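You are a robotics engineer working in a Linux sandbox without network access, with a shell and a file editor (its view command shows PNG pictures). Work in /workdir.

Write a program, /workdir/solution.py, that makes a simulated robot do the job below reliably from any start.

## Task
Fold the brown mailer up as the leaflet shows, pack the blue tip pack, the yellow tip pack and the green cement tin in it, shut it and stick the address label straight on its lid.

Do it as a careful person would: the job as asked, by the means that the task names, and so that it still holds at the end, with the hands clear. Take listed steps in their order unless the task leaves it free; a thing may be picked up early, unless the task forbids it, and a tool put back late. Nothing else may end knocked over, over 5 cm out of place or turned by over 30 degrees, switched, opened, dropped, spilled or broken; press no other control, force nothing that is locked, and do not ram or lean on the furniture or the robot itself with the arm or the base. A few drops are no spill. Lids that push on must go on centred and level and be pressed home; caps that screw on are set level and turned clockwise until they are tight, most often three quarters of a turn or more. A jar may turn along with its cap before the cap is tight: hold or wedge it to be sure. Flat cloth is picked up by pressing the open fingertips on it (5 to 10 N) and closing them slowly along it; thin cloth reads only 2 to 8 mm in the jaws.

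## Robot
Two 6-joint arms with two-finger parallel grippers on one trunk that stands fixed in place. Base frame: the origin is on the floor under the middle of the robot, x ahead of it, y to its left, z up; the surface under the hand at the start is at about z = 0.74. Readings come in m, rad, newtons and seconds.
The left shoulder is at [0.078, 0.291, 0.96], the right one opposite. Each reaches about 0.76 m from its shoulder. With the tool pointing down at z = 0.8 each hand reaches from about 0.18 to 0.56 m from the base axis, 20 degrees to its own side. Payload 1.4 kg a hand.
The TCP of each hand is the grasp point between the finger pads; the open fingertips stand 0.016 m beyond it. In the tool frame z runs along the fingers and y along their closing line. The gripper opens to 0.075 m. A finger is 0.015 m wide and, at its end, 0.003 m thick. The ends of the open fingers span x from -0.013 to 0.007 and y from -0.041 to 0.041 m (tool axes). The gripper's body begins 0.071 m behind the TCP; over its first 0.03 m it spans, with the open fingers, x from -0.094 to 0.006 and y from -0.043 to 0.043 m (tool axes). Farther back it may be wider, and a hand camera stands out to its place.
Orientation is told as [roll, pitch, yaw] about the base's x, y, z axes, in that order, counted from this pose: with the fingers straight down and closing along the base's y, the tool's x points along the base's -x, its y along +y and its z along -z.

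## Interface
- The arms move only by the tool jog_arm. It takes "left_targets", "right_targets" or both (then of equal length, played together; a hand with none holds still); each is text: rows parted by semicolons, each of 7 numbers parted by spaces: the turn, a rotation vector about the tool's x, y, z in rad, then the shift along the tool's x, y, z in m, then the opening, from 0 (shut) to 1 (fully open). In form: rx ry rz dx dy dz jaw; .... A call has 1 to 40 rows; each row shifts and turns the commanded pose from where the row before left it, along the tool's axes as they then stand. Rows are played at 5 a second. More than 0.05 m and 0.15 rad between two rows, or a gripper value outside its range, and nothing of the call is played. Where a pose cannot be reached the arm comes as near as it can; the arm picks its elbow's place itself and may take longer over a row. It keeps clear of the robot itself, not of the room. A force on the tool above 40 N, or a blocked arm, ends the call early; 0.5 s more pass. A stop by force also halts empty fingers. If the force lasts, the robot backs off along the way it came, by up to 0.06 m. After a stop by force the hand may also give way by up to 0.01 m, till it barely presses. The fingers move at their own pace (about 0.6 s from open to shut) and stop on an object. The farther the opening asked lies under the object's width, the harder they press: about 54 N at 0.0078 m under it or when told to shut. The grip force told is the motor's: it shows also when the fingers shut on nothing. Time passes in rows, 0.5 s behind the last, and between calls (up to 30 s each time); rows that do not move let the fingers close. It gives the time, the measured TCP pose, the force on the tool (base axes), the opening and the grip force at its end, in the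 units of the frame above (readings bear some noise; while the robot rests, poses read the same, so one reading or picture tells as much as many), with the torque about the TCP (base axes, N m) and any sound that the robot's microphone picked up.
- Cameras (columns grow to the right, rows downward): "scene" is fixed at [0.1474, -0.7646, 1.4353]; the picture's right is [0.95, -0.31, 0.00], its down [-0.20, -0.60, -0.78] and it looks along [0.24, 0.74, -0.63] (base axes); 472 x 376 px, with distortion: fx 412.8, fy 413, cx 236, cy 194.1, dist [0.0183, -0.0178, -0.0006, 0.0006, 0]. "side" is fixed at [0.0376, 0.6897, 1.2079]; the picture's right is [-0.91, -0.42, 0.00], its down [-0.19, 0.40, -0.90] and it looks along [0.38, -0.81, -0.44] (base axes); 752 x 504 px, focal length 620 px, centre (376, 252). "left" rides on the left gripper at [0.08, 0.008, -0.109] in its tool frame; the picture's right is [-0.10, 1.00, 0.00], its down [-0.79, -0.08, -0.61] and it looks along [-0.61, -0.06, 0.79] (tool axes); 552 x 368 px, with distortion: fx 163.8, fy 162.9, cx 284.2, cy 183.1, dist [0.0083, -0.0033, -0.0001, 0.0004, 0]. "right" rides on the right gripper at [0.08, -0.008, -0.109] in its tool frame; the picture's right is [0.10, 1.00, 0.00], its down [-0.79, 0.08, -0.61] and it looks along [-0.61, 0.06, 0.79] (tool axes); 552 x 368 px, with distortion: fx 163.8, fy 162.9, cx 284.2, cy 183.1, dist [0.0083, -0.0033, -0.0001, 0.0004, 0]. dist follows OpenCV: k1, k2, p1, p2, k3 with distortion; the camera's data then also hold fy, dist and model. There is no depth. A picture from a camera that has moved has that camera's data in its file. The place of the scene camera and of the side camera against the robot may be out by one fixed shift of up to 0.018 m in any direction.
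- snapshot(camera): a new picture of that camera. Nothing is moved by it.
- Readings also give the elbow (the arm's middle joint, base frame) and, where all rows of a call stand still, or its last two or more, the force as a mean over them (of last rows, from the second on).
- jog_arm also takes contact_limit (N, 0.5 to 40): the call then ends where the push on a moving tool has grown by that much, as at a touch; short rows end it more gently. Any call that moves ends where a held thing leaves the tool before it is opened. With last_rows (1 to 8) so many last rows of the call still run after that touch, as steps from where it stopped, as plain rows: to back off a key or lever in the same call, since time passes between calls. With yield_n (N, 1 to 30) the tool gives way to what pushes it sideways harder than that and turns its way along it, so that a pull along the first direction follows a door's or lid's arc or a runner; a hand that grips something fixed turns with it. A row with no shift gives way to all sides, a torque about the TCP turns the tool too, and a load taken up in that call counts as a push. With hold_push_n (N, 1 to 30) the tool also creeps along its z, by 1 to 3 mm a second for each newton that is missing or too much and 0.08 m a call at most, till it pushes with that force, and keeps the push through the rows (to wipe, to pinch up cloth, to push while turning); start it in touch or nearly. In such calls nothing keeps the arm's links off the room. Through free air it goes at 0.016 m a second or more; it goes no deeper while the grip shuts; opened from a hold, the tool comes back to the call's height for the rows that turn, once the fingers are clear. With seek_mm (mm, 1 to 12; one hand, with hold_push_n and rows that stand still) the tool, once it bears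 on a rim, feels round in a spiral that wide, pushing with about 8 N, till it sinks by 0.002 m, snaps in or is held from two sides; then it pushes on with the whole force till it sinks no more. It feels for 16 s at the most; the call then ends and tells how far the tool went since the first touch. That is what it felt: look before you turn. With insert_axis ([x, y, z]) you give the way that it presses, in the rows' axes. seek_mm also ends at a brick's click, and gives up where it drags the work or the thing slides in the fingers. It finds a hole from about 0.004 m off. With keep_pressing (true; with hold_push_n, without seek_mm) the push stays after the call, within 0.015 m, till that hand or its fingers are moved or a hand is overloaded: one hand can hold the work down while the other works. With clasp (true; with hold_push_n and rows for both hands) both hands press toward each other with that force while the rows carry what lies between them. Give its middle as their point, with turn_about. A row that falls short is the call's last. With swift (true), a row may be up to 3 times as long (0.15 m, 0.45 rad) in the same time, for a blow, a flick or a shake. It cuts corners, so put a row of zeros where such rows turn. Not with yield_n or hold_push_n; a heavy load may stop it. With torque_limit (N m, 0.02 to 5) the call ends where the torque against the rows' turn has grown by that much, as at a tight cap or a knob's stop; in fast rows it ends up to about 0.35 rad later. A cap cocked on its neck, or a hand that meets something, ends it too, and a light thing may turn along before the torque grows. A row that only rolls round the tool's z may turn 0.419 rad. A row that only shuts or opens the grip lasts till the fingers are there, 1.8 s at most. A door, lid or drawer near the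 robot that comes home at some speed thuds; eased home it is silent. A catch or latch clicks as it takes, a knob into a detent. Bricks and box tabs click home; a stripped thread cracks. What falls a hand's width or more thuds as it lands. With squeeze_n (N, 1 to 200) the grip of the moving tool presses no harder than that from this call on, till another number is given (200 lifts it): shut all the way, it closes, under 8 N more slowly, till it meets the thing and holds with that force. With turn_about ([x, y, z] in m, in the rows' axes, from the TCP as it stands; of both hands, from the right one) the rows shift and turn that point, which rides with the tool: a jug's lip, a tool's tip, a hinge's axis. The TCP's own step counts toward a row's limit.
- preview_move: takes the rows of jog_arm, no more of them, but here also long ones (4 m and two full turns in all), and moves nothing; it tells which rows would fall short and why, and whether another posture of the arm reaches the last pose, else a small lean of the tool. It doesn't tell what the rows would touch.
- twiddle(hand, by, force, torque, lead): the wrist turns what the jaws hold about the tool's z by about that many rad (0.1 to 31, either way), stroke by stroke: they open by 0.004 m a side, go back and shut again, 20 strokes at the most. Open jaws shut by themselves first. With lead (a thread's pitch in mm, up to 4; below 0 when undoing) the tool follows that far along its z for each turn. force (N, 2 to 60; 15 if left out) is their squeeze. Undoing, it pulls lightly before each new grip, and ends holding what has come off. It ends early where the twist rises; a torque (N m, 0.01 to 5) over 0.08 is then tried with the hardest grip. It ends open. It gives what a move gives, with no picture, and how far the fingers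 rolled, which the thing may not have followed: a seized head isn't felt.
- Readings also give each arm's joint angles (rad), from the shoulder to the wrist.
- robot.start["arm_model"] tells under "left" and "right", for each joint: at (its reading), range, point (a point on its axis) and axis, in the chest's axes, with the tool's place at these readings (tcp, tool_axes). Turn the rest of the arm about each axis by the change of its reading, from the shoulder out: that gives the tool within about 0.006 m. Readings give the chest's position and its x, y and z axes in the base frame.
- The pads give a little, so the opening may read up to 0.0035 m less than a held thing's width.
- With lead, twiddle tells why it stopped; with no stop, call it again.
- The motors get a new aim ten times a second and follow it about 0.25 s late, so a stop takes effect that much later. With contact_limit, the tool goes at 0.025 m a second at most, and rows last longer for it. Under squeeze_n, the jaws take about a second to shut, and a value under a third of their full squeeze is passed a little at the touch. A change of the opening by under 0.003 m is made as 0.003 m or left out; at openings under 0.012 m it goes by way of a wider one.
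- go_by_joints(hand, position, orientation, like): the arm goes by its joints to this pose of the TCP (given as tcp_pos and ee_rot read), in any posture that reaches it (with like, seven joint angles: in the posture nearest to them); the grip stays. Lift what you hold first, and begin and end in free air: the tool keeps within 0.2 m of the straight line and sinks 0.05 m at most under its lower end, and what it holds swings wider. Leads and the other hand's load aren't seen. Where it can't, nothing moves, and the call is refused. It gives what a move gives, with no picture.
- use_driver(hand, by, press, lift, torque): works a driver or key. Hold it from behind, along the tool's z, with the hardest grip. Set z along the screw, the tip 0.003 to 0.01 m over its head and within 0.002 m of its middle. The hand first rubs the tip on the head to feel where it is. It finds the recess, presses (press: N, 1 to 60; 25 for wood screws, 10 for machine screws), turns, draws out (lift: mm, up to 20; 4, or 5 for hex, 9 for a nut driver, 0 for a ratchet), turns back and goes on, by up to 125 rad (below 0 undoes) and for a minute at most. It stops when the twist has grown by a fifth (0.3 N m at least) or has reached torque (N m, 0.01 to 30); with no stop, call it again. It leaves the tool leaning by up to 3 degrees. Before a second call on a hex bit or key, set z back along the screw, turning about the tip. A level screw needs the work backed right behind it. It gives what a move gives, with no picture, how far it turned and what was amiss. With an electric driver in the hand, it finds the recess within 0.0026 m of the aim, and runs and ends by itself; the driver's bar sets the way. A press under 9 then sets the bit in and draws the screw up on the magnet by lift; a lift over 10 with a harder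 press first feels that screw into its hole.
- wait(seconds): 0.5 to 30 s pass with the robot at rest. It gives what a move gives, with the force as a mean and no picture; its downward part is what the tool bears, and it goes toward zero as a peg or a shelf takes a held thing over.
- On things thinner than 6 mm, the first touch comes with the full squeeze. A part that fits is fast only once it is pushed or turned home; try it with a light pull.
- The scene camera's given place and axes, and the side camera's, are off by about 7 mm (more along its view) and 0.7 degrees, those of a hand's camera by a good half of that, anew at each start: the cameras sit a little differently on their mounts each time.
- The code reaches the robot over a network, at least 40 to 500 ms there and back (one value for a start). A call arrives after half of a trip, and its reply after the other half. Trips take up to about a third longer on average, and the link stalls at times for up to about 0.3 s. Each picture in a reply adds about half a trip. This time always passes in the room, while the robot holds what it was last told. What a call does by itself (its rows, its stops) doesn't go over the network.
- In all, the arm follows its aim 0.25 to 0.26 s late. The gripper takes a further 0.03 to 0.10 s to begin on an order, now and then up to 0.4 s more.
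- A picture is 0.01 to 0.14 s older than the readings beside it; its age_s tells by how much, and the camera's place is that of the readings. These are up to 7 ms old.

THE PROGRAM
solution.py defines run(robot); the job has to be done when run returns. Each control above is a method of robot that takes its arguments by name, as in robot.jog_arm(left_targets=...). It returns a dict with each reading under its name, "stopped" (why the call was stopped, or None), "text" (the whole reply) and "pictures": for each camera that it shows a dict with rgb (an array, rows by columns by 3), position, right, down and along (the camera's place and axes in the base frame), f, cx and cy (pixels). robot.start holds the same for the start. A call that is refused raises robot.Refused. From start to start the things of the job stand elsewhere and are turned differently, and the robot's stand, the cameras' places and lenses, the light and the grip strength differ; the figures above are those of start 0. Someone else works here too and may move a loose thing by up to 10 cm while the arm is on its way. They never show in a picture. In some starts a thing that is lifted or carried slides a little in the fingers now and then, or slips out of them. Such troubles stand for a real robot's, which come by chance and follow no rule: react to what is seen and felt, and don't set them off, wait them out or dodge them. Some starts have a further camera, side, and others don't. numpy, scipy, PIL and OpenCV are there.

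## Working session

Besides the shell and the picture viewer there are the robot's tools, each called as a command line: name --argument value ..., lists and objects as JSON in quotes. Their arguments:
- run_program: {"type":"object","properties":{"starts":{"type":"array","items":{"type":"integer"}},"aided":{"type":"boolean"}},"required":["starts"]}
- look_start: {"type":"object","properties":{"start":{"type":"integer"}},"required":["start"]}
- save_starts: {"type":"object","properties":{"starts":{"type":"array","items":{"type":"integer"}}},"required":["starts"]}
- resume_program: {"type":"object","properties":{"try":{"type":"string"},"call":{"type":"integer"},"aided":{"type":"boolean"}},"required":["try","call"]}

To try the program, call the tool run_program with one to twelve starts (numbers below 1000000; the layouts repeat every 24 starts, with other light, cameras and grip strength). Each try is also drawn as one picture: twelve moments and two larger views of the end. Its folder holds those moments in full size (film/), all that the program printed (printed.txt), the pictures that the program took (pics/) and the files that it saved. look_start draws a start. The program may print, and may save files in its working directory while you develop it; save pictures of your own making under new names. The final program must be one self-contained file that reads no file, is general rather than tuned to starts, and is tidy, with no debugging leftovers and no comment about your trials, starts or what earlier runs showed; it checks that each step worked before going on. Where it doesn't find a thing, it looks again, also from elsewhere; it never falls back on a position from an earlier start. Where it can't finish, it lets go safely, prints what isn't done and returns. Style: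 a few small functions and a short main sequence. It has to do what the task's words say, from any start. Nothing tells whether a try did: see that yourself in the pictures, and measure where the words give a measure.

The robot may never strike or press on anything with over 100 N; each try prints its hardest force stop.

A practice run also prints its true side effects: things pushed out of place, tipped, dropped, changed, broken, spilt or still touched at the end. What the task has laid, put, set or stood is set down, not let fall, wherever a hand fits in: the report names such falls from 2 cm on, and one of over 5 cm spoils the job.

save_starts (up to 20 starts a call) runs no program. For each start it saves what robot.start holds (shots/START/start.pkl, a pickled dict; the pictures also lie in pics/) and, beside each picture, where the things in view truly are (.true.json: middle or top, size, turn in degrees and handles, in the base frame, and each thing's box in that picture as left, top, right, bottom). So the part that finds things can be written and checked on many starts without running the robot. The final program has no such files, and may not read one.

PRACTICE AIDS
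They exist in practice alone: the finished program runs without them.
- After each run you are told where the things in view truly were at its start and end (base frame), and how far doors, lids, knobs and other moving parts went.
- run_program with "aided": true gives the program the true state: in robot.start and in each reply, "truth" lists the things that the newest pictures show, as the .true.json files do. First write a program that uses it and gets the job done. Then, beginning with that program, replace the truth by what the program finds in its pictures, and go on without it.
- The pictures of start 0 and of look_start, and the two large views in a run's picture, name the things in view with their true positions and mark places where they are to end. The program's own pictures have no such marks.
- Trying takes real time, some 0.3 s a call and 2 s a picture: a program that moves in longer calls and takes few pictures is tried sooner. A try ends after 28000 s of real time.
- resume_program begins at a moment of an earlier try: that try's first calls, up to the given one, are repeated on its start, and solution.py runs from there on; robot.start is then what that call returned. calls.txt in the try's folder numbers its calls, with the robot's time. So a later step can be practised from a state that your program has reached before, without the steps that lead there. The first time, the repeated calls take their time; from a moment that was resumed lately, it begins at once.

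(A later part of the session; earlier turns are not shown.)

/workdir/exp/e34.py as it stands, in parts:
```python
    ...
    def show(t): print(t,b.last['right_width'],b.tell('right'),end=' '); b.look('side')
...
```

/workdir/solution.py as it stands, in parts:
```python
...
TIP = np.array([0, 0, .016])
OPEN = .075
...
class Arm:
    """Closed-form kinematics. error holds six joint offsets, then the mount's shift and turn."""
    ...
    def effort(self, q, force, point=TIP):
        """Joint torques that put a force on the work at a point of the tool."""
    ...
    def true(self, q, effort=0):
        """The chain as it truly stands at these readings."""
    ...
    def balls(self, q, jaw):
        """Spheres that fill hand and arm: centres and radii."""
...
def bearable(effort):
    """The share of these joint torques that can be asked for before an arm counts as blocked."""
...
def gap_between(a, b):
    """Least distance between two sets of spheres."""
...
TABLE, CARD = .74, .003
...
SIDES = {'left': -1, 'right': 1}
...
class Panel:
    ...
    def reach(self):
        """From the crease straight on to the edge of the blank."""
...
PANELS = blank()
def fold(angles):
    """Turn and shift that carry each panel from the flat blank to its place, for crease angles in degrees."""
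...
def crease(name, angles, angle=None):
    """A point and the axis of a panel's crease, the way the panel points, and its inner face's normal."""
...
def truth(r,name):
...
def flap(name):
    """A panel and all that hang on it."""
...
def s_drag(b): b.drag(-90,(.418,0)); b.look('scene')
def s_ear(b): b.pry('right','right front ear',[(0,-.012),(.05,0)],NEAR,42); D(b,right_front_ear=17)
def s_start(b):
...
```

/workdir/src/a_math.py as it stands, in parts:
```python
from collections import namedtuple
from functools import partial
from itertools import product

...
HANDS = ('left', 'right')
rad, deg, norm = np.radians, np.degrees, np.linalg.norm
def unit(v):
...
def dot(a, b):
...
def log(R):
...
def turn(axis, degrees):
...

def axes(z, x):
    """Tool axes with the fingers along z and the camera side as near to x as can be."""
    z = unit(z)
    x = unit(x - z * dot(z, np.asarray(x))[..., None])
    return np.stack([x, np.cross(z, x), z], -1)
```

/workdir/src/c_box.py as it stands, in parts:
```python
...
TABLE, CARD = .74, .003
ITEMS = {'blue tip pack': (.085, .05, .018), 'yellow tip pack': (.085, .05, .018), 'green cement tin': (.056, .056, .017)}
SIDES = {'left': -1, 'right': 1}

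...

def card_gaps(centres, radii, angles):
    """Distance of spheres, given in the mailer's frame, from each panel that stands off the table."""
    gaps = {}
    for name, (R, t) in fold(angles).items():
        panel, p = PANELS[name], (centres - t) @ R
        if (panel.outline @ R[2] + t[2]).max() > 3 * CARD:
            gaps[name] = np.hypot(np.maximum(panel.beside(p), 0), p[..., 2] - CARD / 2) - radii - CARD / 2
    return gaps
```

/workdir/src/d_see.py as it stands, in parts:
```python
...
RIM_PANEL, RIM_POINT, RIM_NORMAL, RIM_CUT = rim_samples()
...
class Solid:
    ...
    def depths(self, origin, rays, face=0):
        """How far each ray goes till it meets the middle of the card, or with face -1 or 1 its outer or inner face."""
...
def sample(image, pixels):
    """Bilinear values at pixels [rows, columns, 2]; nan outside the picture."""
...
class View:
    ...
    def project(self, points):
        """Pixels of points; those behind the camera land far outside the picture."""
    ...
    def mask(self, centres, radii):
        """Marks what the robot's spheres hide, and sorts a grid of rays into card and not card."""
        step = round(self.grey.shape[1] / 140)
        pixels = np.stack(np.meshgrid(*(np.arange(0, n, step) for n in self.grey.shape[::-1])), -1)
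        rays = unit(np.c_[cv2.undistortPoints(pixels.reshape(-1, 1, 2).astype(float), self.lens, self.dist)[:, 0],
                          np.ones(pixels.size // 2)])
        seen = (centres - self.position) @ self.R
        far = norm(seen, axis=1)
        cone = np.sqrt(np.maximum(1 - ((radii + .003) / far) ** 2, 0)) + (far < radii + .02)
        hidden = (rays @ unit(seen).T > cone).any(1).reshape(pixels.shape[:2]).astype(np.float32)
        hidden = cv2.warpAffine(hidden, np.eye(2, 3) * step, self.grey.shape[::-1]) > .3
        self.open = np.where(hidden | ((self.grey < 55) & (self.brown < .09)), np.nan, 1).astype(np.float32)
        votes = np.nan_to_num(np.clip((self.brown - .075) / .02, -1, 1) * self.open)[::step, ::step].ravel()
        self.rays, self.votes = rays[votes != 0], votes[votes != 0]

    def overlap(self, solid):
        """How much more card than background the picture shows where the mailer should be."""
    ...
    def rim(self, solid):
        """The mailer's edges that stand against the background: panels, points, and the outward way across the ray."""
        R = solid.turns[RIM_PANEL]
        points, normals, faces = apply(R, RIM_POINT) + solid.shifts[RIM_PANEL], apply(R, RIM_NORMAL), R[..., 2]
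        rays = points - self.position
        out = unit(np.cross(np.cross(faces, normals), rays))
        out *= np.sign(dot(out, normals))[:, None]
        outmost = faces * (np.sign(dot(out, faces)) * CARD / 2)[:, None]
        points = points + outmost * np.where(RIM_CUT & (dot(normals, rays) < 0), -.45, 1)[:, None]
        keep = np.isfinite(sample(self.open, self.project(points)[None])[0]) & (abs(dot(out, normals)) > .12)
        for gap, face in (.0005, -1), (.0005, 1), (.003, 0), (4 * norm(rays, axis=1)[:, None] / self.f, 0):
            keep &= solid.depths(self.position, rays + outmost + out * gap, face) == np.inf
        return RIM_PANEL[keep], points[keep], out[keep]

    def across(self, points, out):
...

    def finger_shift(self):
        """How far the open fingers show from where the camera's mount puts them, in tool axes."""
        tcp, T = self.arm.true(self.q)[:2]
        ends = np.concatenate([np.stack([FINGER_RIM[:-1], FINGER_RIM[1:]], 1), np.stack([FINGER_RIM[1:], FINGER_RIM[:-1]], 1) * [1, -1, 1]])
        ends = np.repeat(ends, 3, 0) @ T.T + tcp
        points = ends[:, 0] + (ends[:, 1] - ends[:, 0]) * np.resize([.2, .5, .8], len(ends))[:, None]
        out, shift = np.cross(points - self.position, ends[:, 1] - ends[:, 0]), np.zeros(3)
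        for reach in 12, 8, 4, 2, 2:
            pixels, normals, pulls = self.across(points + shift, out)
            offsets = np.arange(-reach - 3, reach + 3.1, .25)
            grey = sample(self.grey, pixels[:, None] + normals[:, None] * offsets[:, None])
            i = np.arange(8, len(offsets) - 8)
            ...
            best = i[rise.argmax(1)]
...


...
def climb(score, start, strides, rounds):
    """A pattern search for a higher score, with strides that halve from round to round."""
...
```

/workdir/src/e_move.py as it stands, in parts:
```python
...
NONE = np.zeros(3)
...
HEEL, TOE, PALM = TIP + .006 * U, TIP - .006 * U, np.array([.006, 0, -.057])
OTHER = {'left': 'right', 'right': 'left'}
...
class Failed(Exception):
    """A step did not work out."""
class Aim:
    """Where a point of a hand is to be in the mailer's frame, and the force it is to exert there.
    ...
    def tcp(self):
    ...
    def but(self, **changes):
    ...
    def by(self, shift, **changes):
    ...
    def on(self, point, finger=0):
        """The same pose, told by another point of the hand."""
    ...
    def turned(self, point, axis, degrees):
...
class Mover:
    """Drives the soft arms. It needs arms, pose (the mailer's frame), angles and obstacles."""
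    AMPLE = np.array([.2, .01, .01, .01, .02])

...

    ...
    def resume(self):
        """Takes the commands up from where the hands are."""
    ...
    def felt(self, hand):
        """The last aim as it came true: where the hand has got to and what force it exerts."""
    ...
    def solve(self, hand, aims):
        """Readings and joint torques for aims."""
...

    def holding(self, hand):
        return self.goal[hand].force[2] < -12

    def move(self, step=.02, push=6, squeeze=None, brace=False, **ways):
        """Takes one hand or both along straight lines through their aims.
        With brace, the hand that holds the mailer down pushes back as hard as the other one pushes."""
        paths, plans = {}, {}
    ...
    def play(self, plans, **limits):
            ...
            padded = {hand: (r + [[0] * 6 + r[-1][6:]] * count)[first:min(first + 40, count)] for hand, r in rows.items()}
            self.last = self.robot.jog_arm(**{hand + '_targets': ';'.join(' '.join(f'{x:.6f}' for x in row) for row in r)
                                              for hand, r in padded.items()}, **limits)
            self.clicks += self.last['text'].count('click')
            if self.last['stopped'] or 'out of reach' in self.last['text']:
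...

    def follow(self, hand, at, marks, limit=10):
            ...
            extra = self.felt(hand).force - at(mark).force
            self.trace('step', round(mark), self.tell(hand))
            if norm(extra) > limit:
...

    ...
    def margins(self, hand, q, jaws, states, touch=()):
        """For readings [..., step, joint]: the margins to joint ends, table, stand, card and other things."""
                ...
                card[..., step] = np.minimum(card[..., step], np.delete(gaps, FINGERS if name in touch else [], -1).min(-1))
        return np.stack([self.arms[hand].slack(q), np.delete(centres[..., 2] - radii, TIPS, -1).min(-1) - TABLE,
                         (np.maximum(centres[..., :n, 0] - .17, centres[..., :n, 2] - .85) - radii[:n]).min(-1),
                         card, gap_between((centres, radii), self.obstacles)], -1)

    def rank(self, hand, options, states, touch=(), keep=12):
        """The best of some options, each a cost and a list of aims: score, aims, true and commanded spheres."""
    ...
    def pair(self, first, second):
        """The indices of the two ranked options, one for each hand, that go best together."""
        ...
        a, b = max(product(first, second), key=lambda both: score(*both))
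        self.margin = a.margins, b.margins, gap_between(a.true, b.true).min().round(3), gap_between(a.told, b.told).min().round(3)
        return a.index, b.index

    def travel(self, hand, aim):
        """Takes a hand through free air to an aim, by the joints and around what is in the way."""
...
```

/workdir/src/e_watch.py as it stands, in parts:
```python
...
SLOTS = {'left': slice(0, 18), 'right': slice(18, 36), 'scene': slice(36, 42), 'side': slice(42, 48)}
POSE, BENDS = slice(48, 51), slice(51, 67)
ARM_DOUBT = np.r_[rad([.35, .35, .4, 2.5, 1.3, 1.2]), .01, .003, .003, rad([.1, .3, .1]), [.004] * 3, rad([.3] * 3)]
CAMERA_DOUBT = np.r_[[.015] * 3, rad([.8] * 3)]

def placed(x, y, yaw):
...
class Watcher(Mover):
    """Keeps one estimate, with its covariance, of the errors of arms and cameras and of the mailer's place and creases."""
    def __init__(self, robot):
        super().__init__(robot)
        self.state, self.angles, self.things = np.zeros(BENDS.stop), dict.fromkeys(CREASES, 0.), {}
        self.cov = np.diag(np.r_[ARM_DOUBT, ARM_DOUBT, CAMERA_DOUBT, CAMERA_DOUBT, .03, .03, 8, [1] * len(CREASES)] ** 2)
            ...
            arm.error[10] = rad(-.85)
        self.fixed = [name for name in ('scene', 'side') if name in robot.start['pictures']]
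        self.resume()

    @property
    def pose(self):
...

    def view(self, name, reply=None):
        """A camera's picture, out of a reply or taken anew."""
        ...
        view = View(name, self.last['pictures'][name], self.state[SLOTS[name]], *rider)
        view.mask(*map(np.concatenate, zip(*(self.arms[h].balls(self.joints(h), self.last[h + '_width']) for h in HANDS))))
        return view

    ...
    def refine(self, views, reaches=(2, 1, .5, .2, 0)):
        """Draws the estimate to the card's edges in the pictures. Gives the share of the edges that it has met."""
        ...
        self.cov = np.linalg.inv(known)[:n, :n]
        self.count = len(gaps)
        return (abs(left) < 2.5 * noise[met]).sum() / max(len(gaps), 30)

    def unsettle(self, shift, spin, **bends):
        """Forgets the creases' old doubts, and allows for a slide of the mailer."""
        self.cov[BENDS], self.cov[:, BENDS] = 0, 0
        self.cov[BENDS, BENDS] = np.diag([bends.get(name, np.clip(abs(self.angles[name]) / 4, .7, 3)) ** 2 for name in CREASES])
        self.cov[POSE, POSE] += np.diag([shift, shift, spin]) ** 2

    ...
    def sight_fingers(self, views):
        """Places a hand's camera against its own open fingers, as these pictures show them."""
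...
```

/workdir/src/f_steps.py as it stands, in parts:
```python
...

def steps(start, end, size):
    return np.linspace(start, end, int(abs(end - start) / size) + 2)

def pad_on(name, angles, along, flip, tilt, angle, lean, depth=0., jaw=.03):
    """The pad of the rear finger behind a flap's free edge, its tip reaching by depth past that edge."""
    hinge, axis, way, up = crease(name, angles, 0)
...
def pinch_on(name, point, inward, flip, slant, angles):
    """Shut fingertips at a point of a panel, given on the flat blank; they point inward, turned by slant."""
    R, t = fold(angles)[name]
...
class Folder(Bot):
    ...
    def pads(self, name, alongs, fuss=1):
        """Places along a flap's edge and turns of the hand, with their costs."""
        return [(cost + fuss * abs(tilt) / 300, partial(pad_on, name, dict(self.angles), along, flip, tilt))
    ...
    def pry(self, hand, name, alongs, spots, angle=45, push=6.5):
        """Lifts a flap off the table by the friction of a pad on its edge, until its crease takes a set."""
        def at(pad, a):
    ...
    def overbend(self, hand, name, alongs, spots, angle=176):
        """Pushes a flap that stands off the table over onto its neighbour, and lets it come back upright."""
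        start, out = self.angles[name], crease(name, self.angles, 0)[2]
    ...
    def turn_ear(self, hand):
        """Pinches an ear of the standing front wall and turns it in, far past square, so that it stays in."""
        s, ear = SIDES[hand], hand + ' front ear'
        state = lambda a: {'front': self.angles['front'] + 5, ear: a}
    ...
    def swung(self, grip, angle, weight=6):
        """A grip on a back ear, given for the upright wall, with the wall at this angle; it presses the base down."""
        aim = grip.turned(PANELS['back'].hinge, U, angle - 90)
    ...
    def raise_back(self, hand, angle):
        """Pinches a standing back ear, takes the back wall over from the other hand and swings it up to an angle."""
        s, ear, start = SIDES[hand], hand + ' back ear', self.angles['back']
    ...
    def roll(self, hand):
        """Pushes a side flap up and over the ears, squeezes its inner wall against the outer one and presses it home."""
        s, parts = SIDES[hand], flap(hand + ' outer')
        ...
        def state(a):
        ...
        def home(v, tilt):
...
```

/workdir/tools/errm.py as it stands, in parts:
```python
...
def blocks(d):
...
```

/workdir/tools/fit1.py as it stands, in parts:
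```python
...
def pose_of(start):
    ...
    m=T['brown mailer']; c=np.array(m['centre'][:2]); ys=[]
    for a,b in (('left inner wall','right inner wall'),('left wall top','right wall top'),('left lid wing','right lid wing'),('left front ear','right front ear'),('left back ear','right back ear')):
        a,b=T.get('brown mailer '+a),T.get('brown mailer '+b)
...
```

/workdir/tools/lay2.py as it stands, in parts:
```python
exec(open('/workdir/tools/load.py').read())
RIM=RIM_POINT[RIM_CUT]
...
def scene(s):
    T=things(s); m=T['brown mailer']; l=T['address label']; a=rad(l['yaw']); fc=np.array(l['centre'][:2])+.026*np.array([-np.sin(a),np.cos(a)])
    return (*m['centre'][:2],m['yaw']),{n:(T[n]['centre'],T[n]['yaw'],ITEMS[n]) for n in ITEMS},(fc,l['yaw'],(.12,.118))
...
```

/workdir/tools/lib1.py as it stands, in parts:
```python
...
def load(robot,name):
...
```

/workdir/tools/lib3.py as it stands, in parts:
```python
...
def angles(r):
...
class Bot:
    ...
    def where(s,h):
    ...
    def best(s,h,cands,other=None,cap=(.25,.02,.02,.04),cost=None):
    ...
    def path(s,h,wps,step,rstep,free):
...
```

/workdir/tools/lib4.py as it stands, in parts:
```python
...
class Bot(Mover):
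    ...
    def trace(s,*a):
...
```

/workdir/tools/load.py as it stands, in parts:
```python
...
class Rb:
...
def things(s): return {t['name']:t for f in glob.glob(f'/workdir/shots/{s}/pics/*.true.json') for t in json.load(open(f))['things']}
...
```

```bash
cd /workdir
python3 - <<'E'
p='/workdir/src/d_see.py'; s=open(p).read()
s=s.replace("((self.grey < 55) & (self.brown < .09))","((self.grey < 42) & (self.brown < .09))")
s=s.replace('''    def finger_shift(self):''','''    def strength(self, name):
        """How much each pixel looks like the rim of a thing."""
        r, g, b = np.moveaxis(self.rgb / (3 * self.grey[..., None] + 30), -1, 0)
        if name == LABEL:
            return np.log(self.grey + 10) * self.open
        hue = {'blue': b - (r + g) / 2 - .03, 'yellow': np.minimum(r, g) - b - .11, 'green': g - np.maximum(r, b) - .02}
        return np.clip(hue[name.split()[0]] / .12, 0, 1) * self.open

    def contrast(self, image, corners, width):
        """How much stronger an image is just inside the outline of a convex body than just outside it."""
        pixels = self.project(corners)
        if pixels.min() < -2000:
            return 0
        hull = cv2.convexHull(pixels.astype(np.float32))[:, 0]
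        sides = np.roll(hull, -1, 0) - hull
        along = hull + sides * np.linspace(.05, .95, 12)[:, None, None]
        normals = unit(sides[:, ::-1] * [1, -1]) * max(width * self.f / norm(corners[0] - self.position), .8)
        return np.nansum((sample(image, along - normals) - sample(image, along + normals)) * norm(sides, axis=1))

    def finger_shift(self):''')
s=s.replace('''        return RIM_PANEL[keep], points[keep], out[keep]''','''        keep[keep] = np.isfinite(sample(self.open, self.project(points + out * 4 * norm(rays, axis=1)[:, None] / self.f)[None])[0])[keep]
        return RIM_PANEL[keep], points[keep], out[keep]''')
s=s.replace('''        keep = np.isfinite(sample(self.open, self.project(points)[None])[0]) & (abs(dot(out, normals)) > .12)
        for gap, face in (.0005, -1), (.0005, 1), (.003, 0), (4 * norm(rays, axis=1)[:, None] / self.f, 0):
            keep &= solid.depths(self.position, rays + outmost + out * gap, face) == np.inf
        keep[keep] = np.isfinite(sample(self.open, self.project(points + out * 4 * norm(rays, axis=1)[:, None] / self.f)[None])[0])[keep]
''','''        reach = 4 * norm(rays, axis=1)[:, None] / self.f
        keep = np.isfinite(sample(self.open, self.project(points + out * [-reach, reach]))).all(0) & (abs(dot(out, normals)) > .12)
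        for gap, face in (.0005, -1), (.0005, 1), (.003, 0), (reach, 0):
            keep &= solid.depths(self.position, rays + outmost + out * gap, face) == np.inf
''')
open(p,'w').write(s)
p='/workdir/src/c_box.py'; s=open(p).read()
s=s.replace('''ITEMS = {'blue tip pack': (.085, .05, .018), 'yellow tip pack': (.085, .05, .018), 'green cement tin': (.056, .056, .017)}
''','''ITEMS = BLUE, YELLOW, TIN = 'blue tip pack', 'yellow tip pack', 'green cement tin'
LABEL = 'address label'
SIZES = {BLUE: (.085, .05, .018), YELLOW: (.085, .05, .018), TIN: (.056, .056, .017), LABEL: (.076, .114, 0)}
FEEDER = .12, .118, .075
''')
s=s.replace('''def card_gaps(''','''class Block(namedtuple('Block', 'centre yaw size')):
    """An upright box, or a tin if it is as wide as it is long."""

    def gaps(self, points):
        """How far points are outside it."""
        local, half = abs((points - self.centre) @ turn(Z, self.yaw)), np.array(self.size) / 2
        if half[0] == half[1]:
            local[..., 0], local[..., 1] = norm(local[..., :2], axis=-1), 0
        return norm(np.maximum(local - half, 0), axis=-1) + np.minimum((local - half).max(-1), 0)

    def corners(self):
        ring = [turn(Z, a) @ U for a in range(0, 360, 20)] if self.size[0] == self.size[1] else [U + V, V - U, -U - V, U - V]
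        return np.array([p + z * Z for p in ring for z in (-1, 1)]) * self.size / 2 @ turn(Z, self.yaw).T + self.centre

    def moved(self, x, y, yaw):
        return self._replace(centre=np.array([x, y, self.centre[2]]), yaw=yaw)


def feeder_under(label):
    return Block(label.centre + turn(Z, label.yaw) @ V * .026 - Z * FEEDER[2] / 2, label.yaw, FEEDER)


def card_gaps(''')
open(p,'w').write(s)
E
cat >> src/e_watch.py <<'E'

    def scan(self, views, spans):
        """Sets each of some creases to the angle within its span that suits the pictures best."""
        for name, span in spans.items():
            marks, expected = steps(*span, 5), self.angles[name]
            scores = [self.overlap(views, **{name: a}) - 2 * np.sqrt(abs(a - expected)) for a in (expected, *marks)]
            self.angles[name] = (expected, *marks)[np.argmax(scores)]

    def search(self, views, spins=(-20, 0, 20)):
        """Finds the mailer anew, around the place where it was thought to be."""
        seeds = self.state[POSE] + list(product((-.07, 0, .07), (-.07, 0, .07), spins))
        seeds = sorted(seeds, key=partial(self.overlap, views))[-3:]
        place = max((climb(partial(self.overlap, views), seed, [.03, .03, 10], 4) for seed in seeds), key=lambda found: found[1])[0]
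        self.state[POSE] = place
        self.unsettle(.006, 2)

    def look(self, *names, spans=None):
        """Brings the estimate up to date with new pictures. Gives how far the mailer was from its expected place."""
        views, before = [self.view(name) for name in names], self.state[POSE].copy()
        self.scan(views, spans or {})
        self.unsettle(.004, 1.5, **dict.fromkeys(spans or {}, 5))
        kept = self.state.copy(), self.cov.copy(), dict(self.angles)
        met = self.refine(views)
        if met < .5:
            views += [self.view(name) for name in self.fixed if name not in names]
            self.state[:], self.cov, self.angles = deepcopy(kept)
            self.search(views)
            self.scan(views, spans or {})
            met = self.refine(views)
        if met < .7:
            self.state[:POSE.start], self.cov = kept[0][:POSE.start], kept[1]
        self.trace('look', views, met)
        return norm((self.state[POSE] - before) * [1, 1, rad(.2)])

    def spot(self, name, views):
        """A thing's rough place, from the pictures laid out on a level plane through it; None if it does not show."""
        thing, cell = Block(Z * (TABLE + (FEEDER[2] if name == LABEL else SIZES[name][2] * .7)), 0, (*SIZES[name][:2], 1)), .003
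        xs, ys = np.arange(.1, .9, cell), np.arange(*(-.65, -.05) if name == LABEL else (-.25, .6), cell)
        ground = xs[:, None, None] * U + ys[:, None] * V + thing.centre
        layers = np.array([sample(view.strength(name), view.project(ground)) for view in views])
        seen = np.isfinite(layers).sum(0)
        plan = np.nansum(layers, 0) / np.maximum(seen, 1)
        plan = np.where(seen > 0, plan, np.median(plan[seen > 0]) if seen.any() else 0).astype(np.float32)
        patch = np.arange(-35, 36)[:, None, None] * cell * U + np.arange(-35, 36)[:, None] * cell * V + thing.centre
        found = []
        for yaw in range(-140, -39, 5) if name == LABEL else [0] if name == TIN else range(0, 180, 10):
            gap = thing._replace(yaw=yaw).gaps(patch)
            rim, rest = abs(gap + .002) < .005, ((gap > .012) & (gap < .022)) | ((gap < -.014) & (name != TIN))
            if name == LABEL:
                rim, rest = gap < 0, (gap > .003) & (feeder_under(thing._replace(yaw=yaw)).gaps(patch - Z * .03) < 0)
            scores = cv2.filter2D(plan, -1, (rim / rim.sum() - rest / rest.sum()).astype(np.float32))
            i, j = np.unravel_index(scores.argmax(), scores.shape)
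            found.append((scores[i, j], xs[i], ys[j], yaw))
        score, *place = max(found)
        self.trace('spot', name, score)
        return place if score > (.35 if name == LABEL else .15) else None

    def find(self, name, views, near=None):
        """Finds a thing in the pictures; a view from near by has the last word on its place."""
        place = self.spot(name, views)
        if place is None:
            raise Failed(f'the {name} is not to be seen')
        thing = Block(Z * (TABLE + (FEEDER[2] if name == LABEL else SIZES[name][2] / 2)), 0, SIZES[name])
        for width, chosen in (.005, views), (.0025, views), (.0015, [near] if near else views):
            images = [view.strength(name) for view in chosen]

            def score(place):
                return sum(view.contrast(image, thing.moved(*place).corners(), width) for view, image in zip(chosen, images))
            place = climb(score, place, np.array([1, 1, 1000 * (name != TIN)]) * width, 4)[0]
        self.things[name] = thing.moved(*place)
        self.trace('found', name)
E
sed -i 's/^from functools import partial/from copy import deepcopy\nfrom functools import partial/' src/a_math.py
python3 - <<'E'
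p='/workdir/src/f_steps.py'; s=open(p).read()
a=s.index('def steps('); b=s.index('def pad_on'); f=s[a:b]; s=s[:a]+s[b:]; open(p,'w').write(s)
p='/workdir/src/a_math.py'; s=open(p).read(); s=s.replace('def axes(z, x)',f+'def axes(z, x)'); open(p,'w').write(s)
E
cat > tools/t5.py <<'E'
exec(open('/workdir/tools/load.py').read())
Watcher.trace=lambda s,*a:s.__dict__.setdefault('log',[]).append(a)
for s in range(24):
    rb=Rb(s); w=Watcher(rb); T=things(s); m=T['brown mailer']; t0=time.time()
    vs=[w.view(c,rb.start) for c in ('scene','left','right')]; w.state[POSE]=.4,0,-90; w.search(vs,range(-180,180,30)); p=w.state[POSE].copy(); t1=time.time()
    w.cov[POSE,POSE]=np.diag([.02,.02,4])**2; q=w.refine(vs,(2,1.5,1,.5,.25,.1,0,0)); tr=np.array([*m['centre'][:2],m['yaw']]); e=w.state[POSE]-tr
    out='%2d %s q%.2f %s %.1fs'%(s,np.round((p-tr)*[1e3,1e3,1]),q,np.round(e*[1e3,1e3,1]),t1-t0)
    for n in (*ITEMS,LABEL):
        try:
            w.find(n,vs); b=w.things[n]; d=np.array(T[n]['centre'])-[*tr[:2],0]; c=turn(Z,e[2])@d+[*w.state[48:50],0]
            out+=' | %.2f %d %d %d'%(w.log[-2][2],*np.round((b.centre-c)[:2]*1e3),0 if n==TIN else (b.yaw-T[n]['yaw']-e[2]+90)%180-90)
        except Failed: out+=' | %.2f NONE'%w.log[-1][2]
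    print(out.replace('.]',']').replace('. ',' '))
E
python3 tools/t5.py | tr -s ' '
```

```text
 0 [-5 9 0] q0.97 [ 3 -1 -0] 2.3s | 0.41 0 2 0 | 0.29 2 6 0 | 0.25 -1 -1 0 | 0.88 -2 0 0
 1 [11 -5 -0] q0.97 [-7 -4 0] 2.4s | 0.35 2 0 0 | 0.33 1 4 1 | 0.33 1 -1 0 | 0.95 1 -1 1
 2 [-2 3 0] q0.96 [-7 -3 0] 2.9s | 0.38 -2 1 0 | 0.28 2 7 0 | 0.40 -2 1 0 | 0.86 2 2 0
 3 [ 1 -8 1] q0.98 [-3 -1 -0] 2.4s | 0.50 3 -2 0 | 0.25 3 -4 0 | 0.46 2 0 0 | 0.80 -1 -1 0
 4 [1 5 0] q0.99 [ 3 -6 0] 2.5s | 0.46 3 0 0 | 0.26 3 -1 -2 | 0.28 1 -1 0 | 0.83 -2 1 0
 5 [3 8 2] q0.98 [-11 1 0] 2.6s | 0.49 0 -1 0 | 0.30 0 -3 0 | 0.39 1 0 0 | 0.95 2 -1 0
 6 [-9 -5 1] q0.98 [-2 -1 1] 2.7s | 0.55 2 1 0 | 0.35 5 -4 0 | 0.47 2 -3 0 | 0.84 -1 -2 0
 7 [-10 -5 0] q0.96 [-11 -7 -1] 2.8s | 0.53 3 -2 0 | 0.29 3 -4 0 | 0.34 2 -1 0 | 0.87 -3 0 0
 8 [16 10 -0] q0.95 [8 2 1] 2.9s | 0.49 2 1 0 | 0.44 6 5 0 | 0.25 -1 -5 0 | 0.90 -2 -1 0
 9 [-1 9 -2] q0.97 [-5 0 1] 2.5s | 0.40 1 -1 1 | 0.34 4 5 1 | 0.38 1 -2 0 | 0.85 -2 0 0
10 [ 3 -7 0] q0.99 [ 1 4 -0] 2.3s | 0.40 -2 0 0 | 0.26 -2 -2 1 | 0.36 -2 2 0 | 0.67 4 0 0
11 [-13 12 -2] q0.98 [-9 -4 0] 2.5s | 0.36 0 0 0 | 0.31 5 5 1 | 0.21 3 -2 0 | 0.80 0 -1 0
12 [29 6 -2] q0.97 [-15 5 -0] 3.2s | 0.44 0 0 0 | 0.38 1 -2 0 | 0.47 1 0 0 | 0.86 1 -1 0
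13 [ 7 -1 -0] q0.98 [-7 2 0] 2.5s | 0.37 1 0 0 | 0.31 3 -4 0 | 0.45 1 0 0 | 0.81 0 -2 0
14 [-11 -0 -2] q0.97 [-2 1 -1] 2.1s | 0.38 -3 2 1 | 0.25 0 5 0 | 0.24 -5 -4 0 | 0.76 2 2 0
15 [-6 -5 -2] q0.96 [-5 1 0] 1.8s | 0.37 0 1 0 | 0.24 3 6 0 | 0.31 -1 -1 0 | 0.79 2 0 0
16 [21 2 0] q0.98 [ 1 -2 -0] 1.6s | 0.48 -1 1 0 | 0.35 0 0 0 | 0.34 -2 2 0 | 0.59 0 1 1
17 [ 4 8 -1] q0.98 [ 6 -1 1] 2.0s | 0.33 2 1 0 | 0.30 4 8 2 | 0.27 1 -2 0 | 0.91 1 0 0
18 [-4 8 -1] q0.97 [-10 -6 -1] 2.4s | 0.20 -1 0 0 | 0.33 3 5 0 | 0.27 -3 -1 0 | 0.91 3 0 0
19 [ 1 -12 4] q0.98 [-3 -0 1] 1.9s | 0.43 1 1 0 | 0.42 4 8 0 | 0.25 0 -2 0 | 0.85 1 -1 0
20 [-9 1 -0] q0.97 [-2 2 -0] 1.7s | 0.43 -1 0 0 | 0.32 2 2 0 | 0.37 -1 0 0 | 0.68 3 -1 0
21 [-5 3 -3] q0.92 [-1 -4 -1] 3.0s | 0.41 -1 1 -1 | 0.42 3 11 -1 | 0.26 -3 -1 0 | 0.93 1 -3 0
22 [-5 2 -1] q0.94 [-0 -0 -1] 1.8s | 0.49 0 0 0 | 0.34 3 0 0 | 0.36 -1 0 0 | 0.42 -1 -2 0
23 [ 9 2 -0] q0.98 [-5 0 0] 2.4s | 0.34 1 1 -1 | 0.34 7 7 0 | 0.33 1 0 0 | 0.86 1 1 0
```

```bash
cd /workdir; sed -i "s/'yellow': np.minimum(r, g) - b - .11/'yellow': np.minimum(2 * g - r - b, r - b) - .025/" src/d_see.py; python3 tools/t5.py | tr -s ' ' | cut -d'|' -f3 | tr '\n' '|'
```

```text
 0.41 2 3 0 | 0.42 1 3 0 | 0.38 -1 2 0 | 0.39 3 -3 0 | 0.36 2 -1 -1 | 0.44 0 -2 0 | 0.43 3 -3 0 | 0.39 2 -2 -1 | 0.54 4 2 0 | 0.38 2 1 0 | 0.39 -2 0 0 | 0.38 2 4 1 | 0.49 1 -1 0 | 0.48 2 -2 0 | 0.32 -1 3 0 | 0.36 1 2 0 | 0.46 -1 1 0 | 0.35 2 3 3 | 0.42 1 3 0 | 0.46 2 5 3 | 0.44 0 1 0 | 0.44 1 7 0 | 0.49 2 0 0 | 0.40 5 4 -1 |
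```

```bash
cd /workdir; python3 - <<'E'
p='/workdir/src/e_move.py'; s=open(p).read()
s=s.replace('It needs arms, pose (the mailer\'s frame), angles and obstacles.','It needs arms, pose (the mailer\'s frame), angles and blocks.')
s=s.replace('''        return np.stack([self.arms[hand].slack(q), np.delete''','''        things = np.min([(block.gaps(centres) - radii).min(-1) for name, block in self.blocks().items() if name not in touch], 0)
        return np.stack([self.arms[hand].slack(q), np.delete''')
s=s.replace("card, gap_between((centres, radii), self.obstacles)], -1)","card, things], -1)")
s=s.replace('''            self.last = self.robot.jog_arm(**{hand + '_targets': ';'.join(' '.join(f'{x:.6f}' for x in row) for row in r)
                                              for hand, r in padded.items()}, **limits)
''','''            self.last = self.robot.jog_arm(**{hand + '_targets': ';'.join(' '.join(f'{x:.6f}' for x in row) for row in r)
                                              for hand, r in padded.items()}, **limits)
''')
s=s.replace("        self.margin = a.margins, b.margins, gap_between(a.true, b.true).min().round(3), gap_between(a.told, b.told).min().round(3)\n","        self.trace('pair', a, b)\n")
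s=s.replace("self.trace('step', round(mark), self.tell(hand))","self.trace('step', hand, mark)")
s=s.replace('''    def holding(self, hand):
        return self.goal[hand].force[2] < -12
''','''    def holding(self, hand):
        return self.goal[hand].force[2] < -12

    def width(self, hand):
        return self.last[hand + '_width']
''')
open(p,'w').write(s)
p='/workdir/src/e_watch.py'; s=open(p).read()
s=s.replace("self.last[h + '_width']","self.width(h)").replace("        self.count = len(gaps)\n","        self.trace('count', len(gaps))\n")
s=s.replace('''        self.fixed = [''','''        self.locked = {}
        self.fixed = [''')
s=s.replace('''        self.cov[BENDS, BENDS] = np.diag([bends.get(name, np.clip(abs(self.angles[name]) / 4, .7, 3)) ** 2 for name in CREASES])
''','''        self.angles.update(self.locked)
        bends.update(dict.fromkeys(self.locked, .3))
        self.cov[BENDS, BENDS] = np.diag([bends.get(name, np.clip(abs(self.angles[name]) / 4, .7, 2.5)) ** 2 for name in CREASES])
''')
s=s.replace('''    def view(self, name, reply=None):''','''    def blocks(self):
        """What the hands must keep off: the things found, and all that stands behind the work and beyond the feeder."""
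        if LABEL not in self.things:
            return {'unknown': Block(np.array([.6, 0, TABLE]), 0, (.9, 2, .17))}
        label = self.things[LABEL]
        return {**self.things, 'feeder': feeder_under(label), 'leaflet': Block(np.array([self.depth + .2, -.4, TABLE]), 0, (.4, 1.3, .7)),
                'tools': Block(np.array([.6, label.centre[1] - .55, TABLE]), 0, (.9, .8, .18))}

    def view(self, name, reply=None):''')
open(p,'w').write(s)
E
cat > src/f_hand.py <<'E'


# ---------------------------------------------------------------- handling

SURVEY = [(.36, .12, .90, 10, 0, 0), (.42, .02, .87, 35, 0, 60), (.33, .03, .88, 25, 35, -70), (.45, .16, .88, 40, -30, 0),
          (.30, .10, .87, 15, -35, 90), (.38, -.04, .87, 45, 10, -30), (.32, .20, .92, 25, 20, -100)]
LOOKOUTS = [(.36, .3, .95, 35, 0, 0), (.25, .25, .95, 0, 0, 60), (.45, .2, .97, 50, 20, 0)]


class Handler(Watcher):
    """Moves that all steps share."""

    def hover(self, hand, x, y, z, tilt, swing=0, roll=0, jaw=OPEN):
        """Travels to a place given for the left hand, or to its mirror image for the right one."""
        (R, t), arm = self.pose, self.arms[hand]
        place = np.array([x, y * arm.side, z])
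        out = turn(Z, swing * arm.side) @ unit((place - arm.foot) * [1, 1, 0])
        hand_axes = axes(out * np.sin(rad(tilt)) - Z * np.cos(rad(tilt)), -out) @ turn(Z, roll * arm.side)
        self.travel(hand, Aim(place, hand_axes, jaw).moved(R.T, -R.T @ t))

    def leave(self, hand):
        """Takes a pressing hand off its work."""
        if self.goal[hand].force.any():
            slack = self.aim(hand).but(force=NONE)
            self.move(**{hand: [slack, slack.by(Z * .01), slack.by(unit(Z - slack.R[:, 2]) * .05)]})

    def park(self, *hands):
        """Puts hands up on their own sides."""
        for hand in hands:
            self.leave(hand)
            self.hover(hand, .3, .3, .97, 17, jaw=self.goal[hand].jaw)

    def approach(self, hand, aim, look=True):
        """Travels to an aim, once the other hand has made room for it, and sees that the mailer is still there."""
        other = OTHER[hand]
        there = self.arms[hand].balls(self.solve(hand, [aim])[0][0], aim.jaw)
        busy = self.goal[other].force.any() or self.goal[other].jaw == 0
        if not busy and gap_between(there, self.arms[other].balls(self.joints(other), OPEN)) < .04:
            self.park(other)
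        self.leave(hand)
        self.travel(hand, aim)
        if look and self.look(hand) > .018:
            raise Failed('the mailer has moved')

    def touch_down(self, hand, aim, push=6, look=True):
        """Comes down gently on an aim, and presses."""
        self.approach(hand, aim.by(Z * .045), look)
        self.move(**{hand: [aim.by(Z * h, force=NONE) for h in (.008, .004, .001, -.001)] + [aim.but(force=aim.force * Z)]}, push=push)

    def grasped(self, hand, low=.0008, high=.005):
        self.trace('pinch', hand)
        if not low < self.width(hand) < high:
            raise Failed(f'the {hand} hand missed its grip')

    def pinch(self, hand, aim, way=None, high=.005):
        """Comes in along the fingers, or from another way, and shuts them on card."""
        aim = aim.on(TIP).but(force=NONE, jaw=.03)
        self.approach(hand, aim.by(-aim.R[:, 2] * .055 if way is None else way))
        self.move(**{hand: [aim, aim.but(jaw=0)]}, step=.012, squeeze=200)
        self.grasped(hand, high=high)

    def let_go(self, hand, jaw=.03, back=.055):
        aim = self.felt(hand).on(TIP).but(force=NONE)
        self.move(**{hand: [aim, aim.but(jaw=jaw), aim.by(-aim.R[:, 2] * back, jaw=jaw)]})

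    def back_off(self):
        """Frees the hands from whatever they touch, and parks them."""
        for hand in sorted(HANDS, key=self.holding):
            if self.felt(hand).tcp[2] < .21:
                with suppress(Failed):
                    self.let_go(hand, np.clip(self.width(hand) + .01, .025, OPEN))
        for hand in sorted(HANDS, key=lambda hand: -self.felt(hand).tcp[2]):
            with suppress(Failed):
                self.park(hand)

    def stands(self, hand, spots, brace=NONE, height=CARD):
        """Ways for a hand to press the mailer down with both fingertips, each as hard as the soft arm may."""
        arm, (R, t) = self.arms[hand], self.pose
        costs, aims = [], []
        for (cost, spot), tilt, swing, flip in product(spots, (12, 28, 42), range(-120, 121, 30), (0, 180)):
            out = turn(Z, swing) @ unit(((t - arm.foot) @ R + [*spot, 0]) * [1, 1, 0])
            hand_axes = axes(out * np.sin(rad(tilt)) - Z * np.cos(rad(tilt)), -out) @ turn(Z, flip)
            costs.append(cost)
            aims.append(Aim([*spot, height], hand_axes, .03, brace - 25 * Z, TOE if flip else HEEL))
        q = self.solve(hand, aims)[0]
        forces = np.maximum(25 * np.minimum(*(bearable(arm.effort(q, R @ f - 25 * Z)) for f in (NONE, 1.3 * brace))), 13)
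        slacks = arm.slack(self.solve(hand, [aim.by(Z * .05) for aim in aims])[0])
        return [(cost + (25 - f) / 40, [aim.but(force=brace - f * Z)])
                for cost, aim, f, slack in zip(costs, aims, forces, slacks) if slack > 0]

    def team(self, hand, options, states, touch, spots, brace=NONE):
        """Picks one of the options for a hand's work, and has the other hand hold the mailer down for it."""
        other = OTHER[hand]
        work = self.rank(hand, options, states, touch, keep=40)
        stands = self.stands(other, spots, brace)
        held = self.aim(other).but(force=brace + self.aim(other).force * Z)
        if self.holding(other):
            stands += [(cost - .25, [held]) for cost, spot in spots if norm(held.p[:2] - spot) < .015]
        choice, stand = self.pair(work, self.rank(other, stands, states, keep=60))
        if stands[stand][1][0] is not held:
            self.leave(hand)
            self.touch_down(other, stands[stand][1][0])
        return choice

    def pick(self, hand, options, states, touch, later=None):
        """Picks one of the options for a hand's work next to the other hand, which may go to a later aim meanwhile."""
        beside = [self.aim(OTHER[hand])] + [later or self.aim(OTHER[hand])] * (len(options[0][1]) - 1)
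        other = self.rank(OTHER[hand], [(0, beside)], [{}])[0]._replace(grade=1.1)
        return self.pair(self.rank(hand, options, states, touch, keep=40), [other])[0]

    def check(self, name, expected, least):
        """Looks whether a crease that has just been bent has stayed so."""
        self.angles[name] = expected
        self.look(*HANDS, 'scene', spans={name: (0, expected + 20)})
        if self.angles[name] < least:
            raise Failed(f'the {name} has not stayed up')

    def persist(self, step, *creases, tries=4):
        """Runs a step. If it fails, the hands back off, look at the creases in question and try again."""
        for self.attempt in range(tries):
            try:
                return step()
            except Failed as trouble:
                if self.attempt == tries - 1:
                    raise
                print(f'Trying again, as {trouble}.')
            self.back_off()
            for _ in range(2):
                self.look(*HANDS, *self.fixed, spans={name: (0, 110) for name in creases if name not in self.locked})

    def calibrate(self):
        """Finds the flat blank, and learns the errors of arms and cameras from pictures of it."""
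        self.forget()
        views = [self.view(name) for name in (*HANDS, *self.fixed)]
        self.search(views, range(-180, 180, 30))
        self.state[POSE][2] = (self.state[POSE][2] + 270) % 360 - 270
        self.unsettle(.02, 4)
        for hand in HANDS:
            self.park(OTHER[hand])
            for place in SURVEY:
                self.hover(hand, *place)
                views.append(self.view(hand))
            self.sight_fingers([view for view in views if view.name == hand])
        self.park('right')
        met = self.refine(views, (2, 1.5, 1, .5, .25, .1, 0, 0))
        self.trace('look', views, met)
        if met < .8:
            raise Failed('the flat mailer is not to be made out')

    def locate(self, name):
        """Finds a thing with all cameras, if need be from other places."""
        hand = 'right' if name == LABEL else 'left'
        for place in LOOKOUTS:
            with suppress(Failed):
                return self.find(name, [self.view(camera) for camera in (hand, *self.fixed)])
            self.hover(hand, *place)
        self.find(name, [self.view(hand)])

    def sight(self, hand, name):
        """Looks at a thing from near by, and sees that it is still where it was."""
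        before, view = self.things[name], self.view(hand)
        self.find(name, [view, self.view('scene')], view)
        if norm(self.things[name].centre - before.centre) > .02:
            raise Failed(f'the {name} has moved')

    def place_of(self, name):
        """A thing's middle and turn in the mailer's frame."""
        (R, t), thing = self.pose, self.things[name]
        return (thing.centre - t) @ R, thing.yaw - self.state[POSE][2]
E
python3 - <<'E'
p='/workdir/src/e_watch.py'; s=open(p).read()
a=s.index("        self.state, self.angles, self.things"); b=s.index("    @property")
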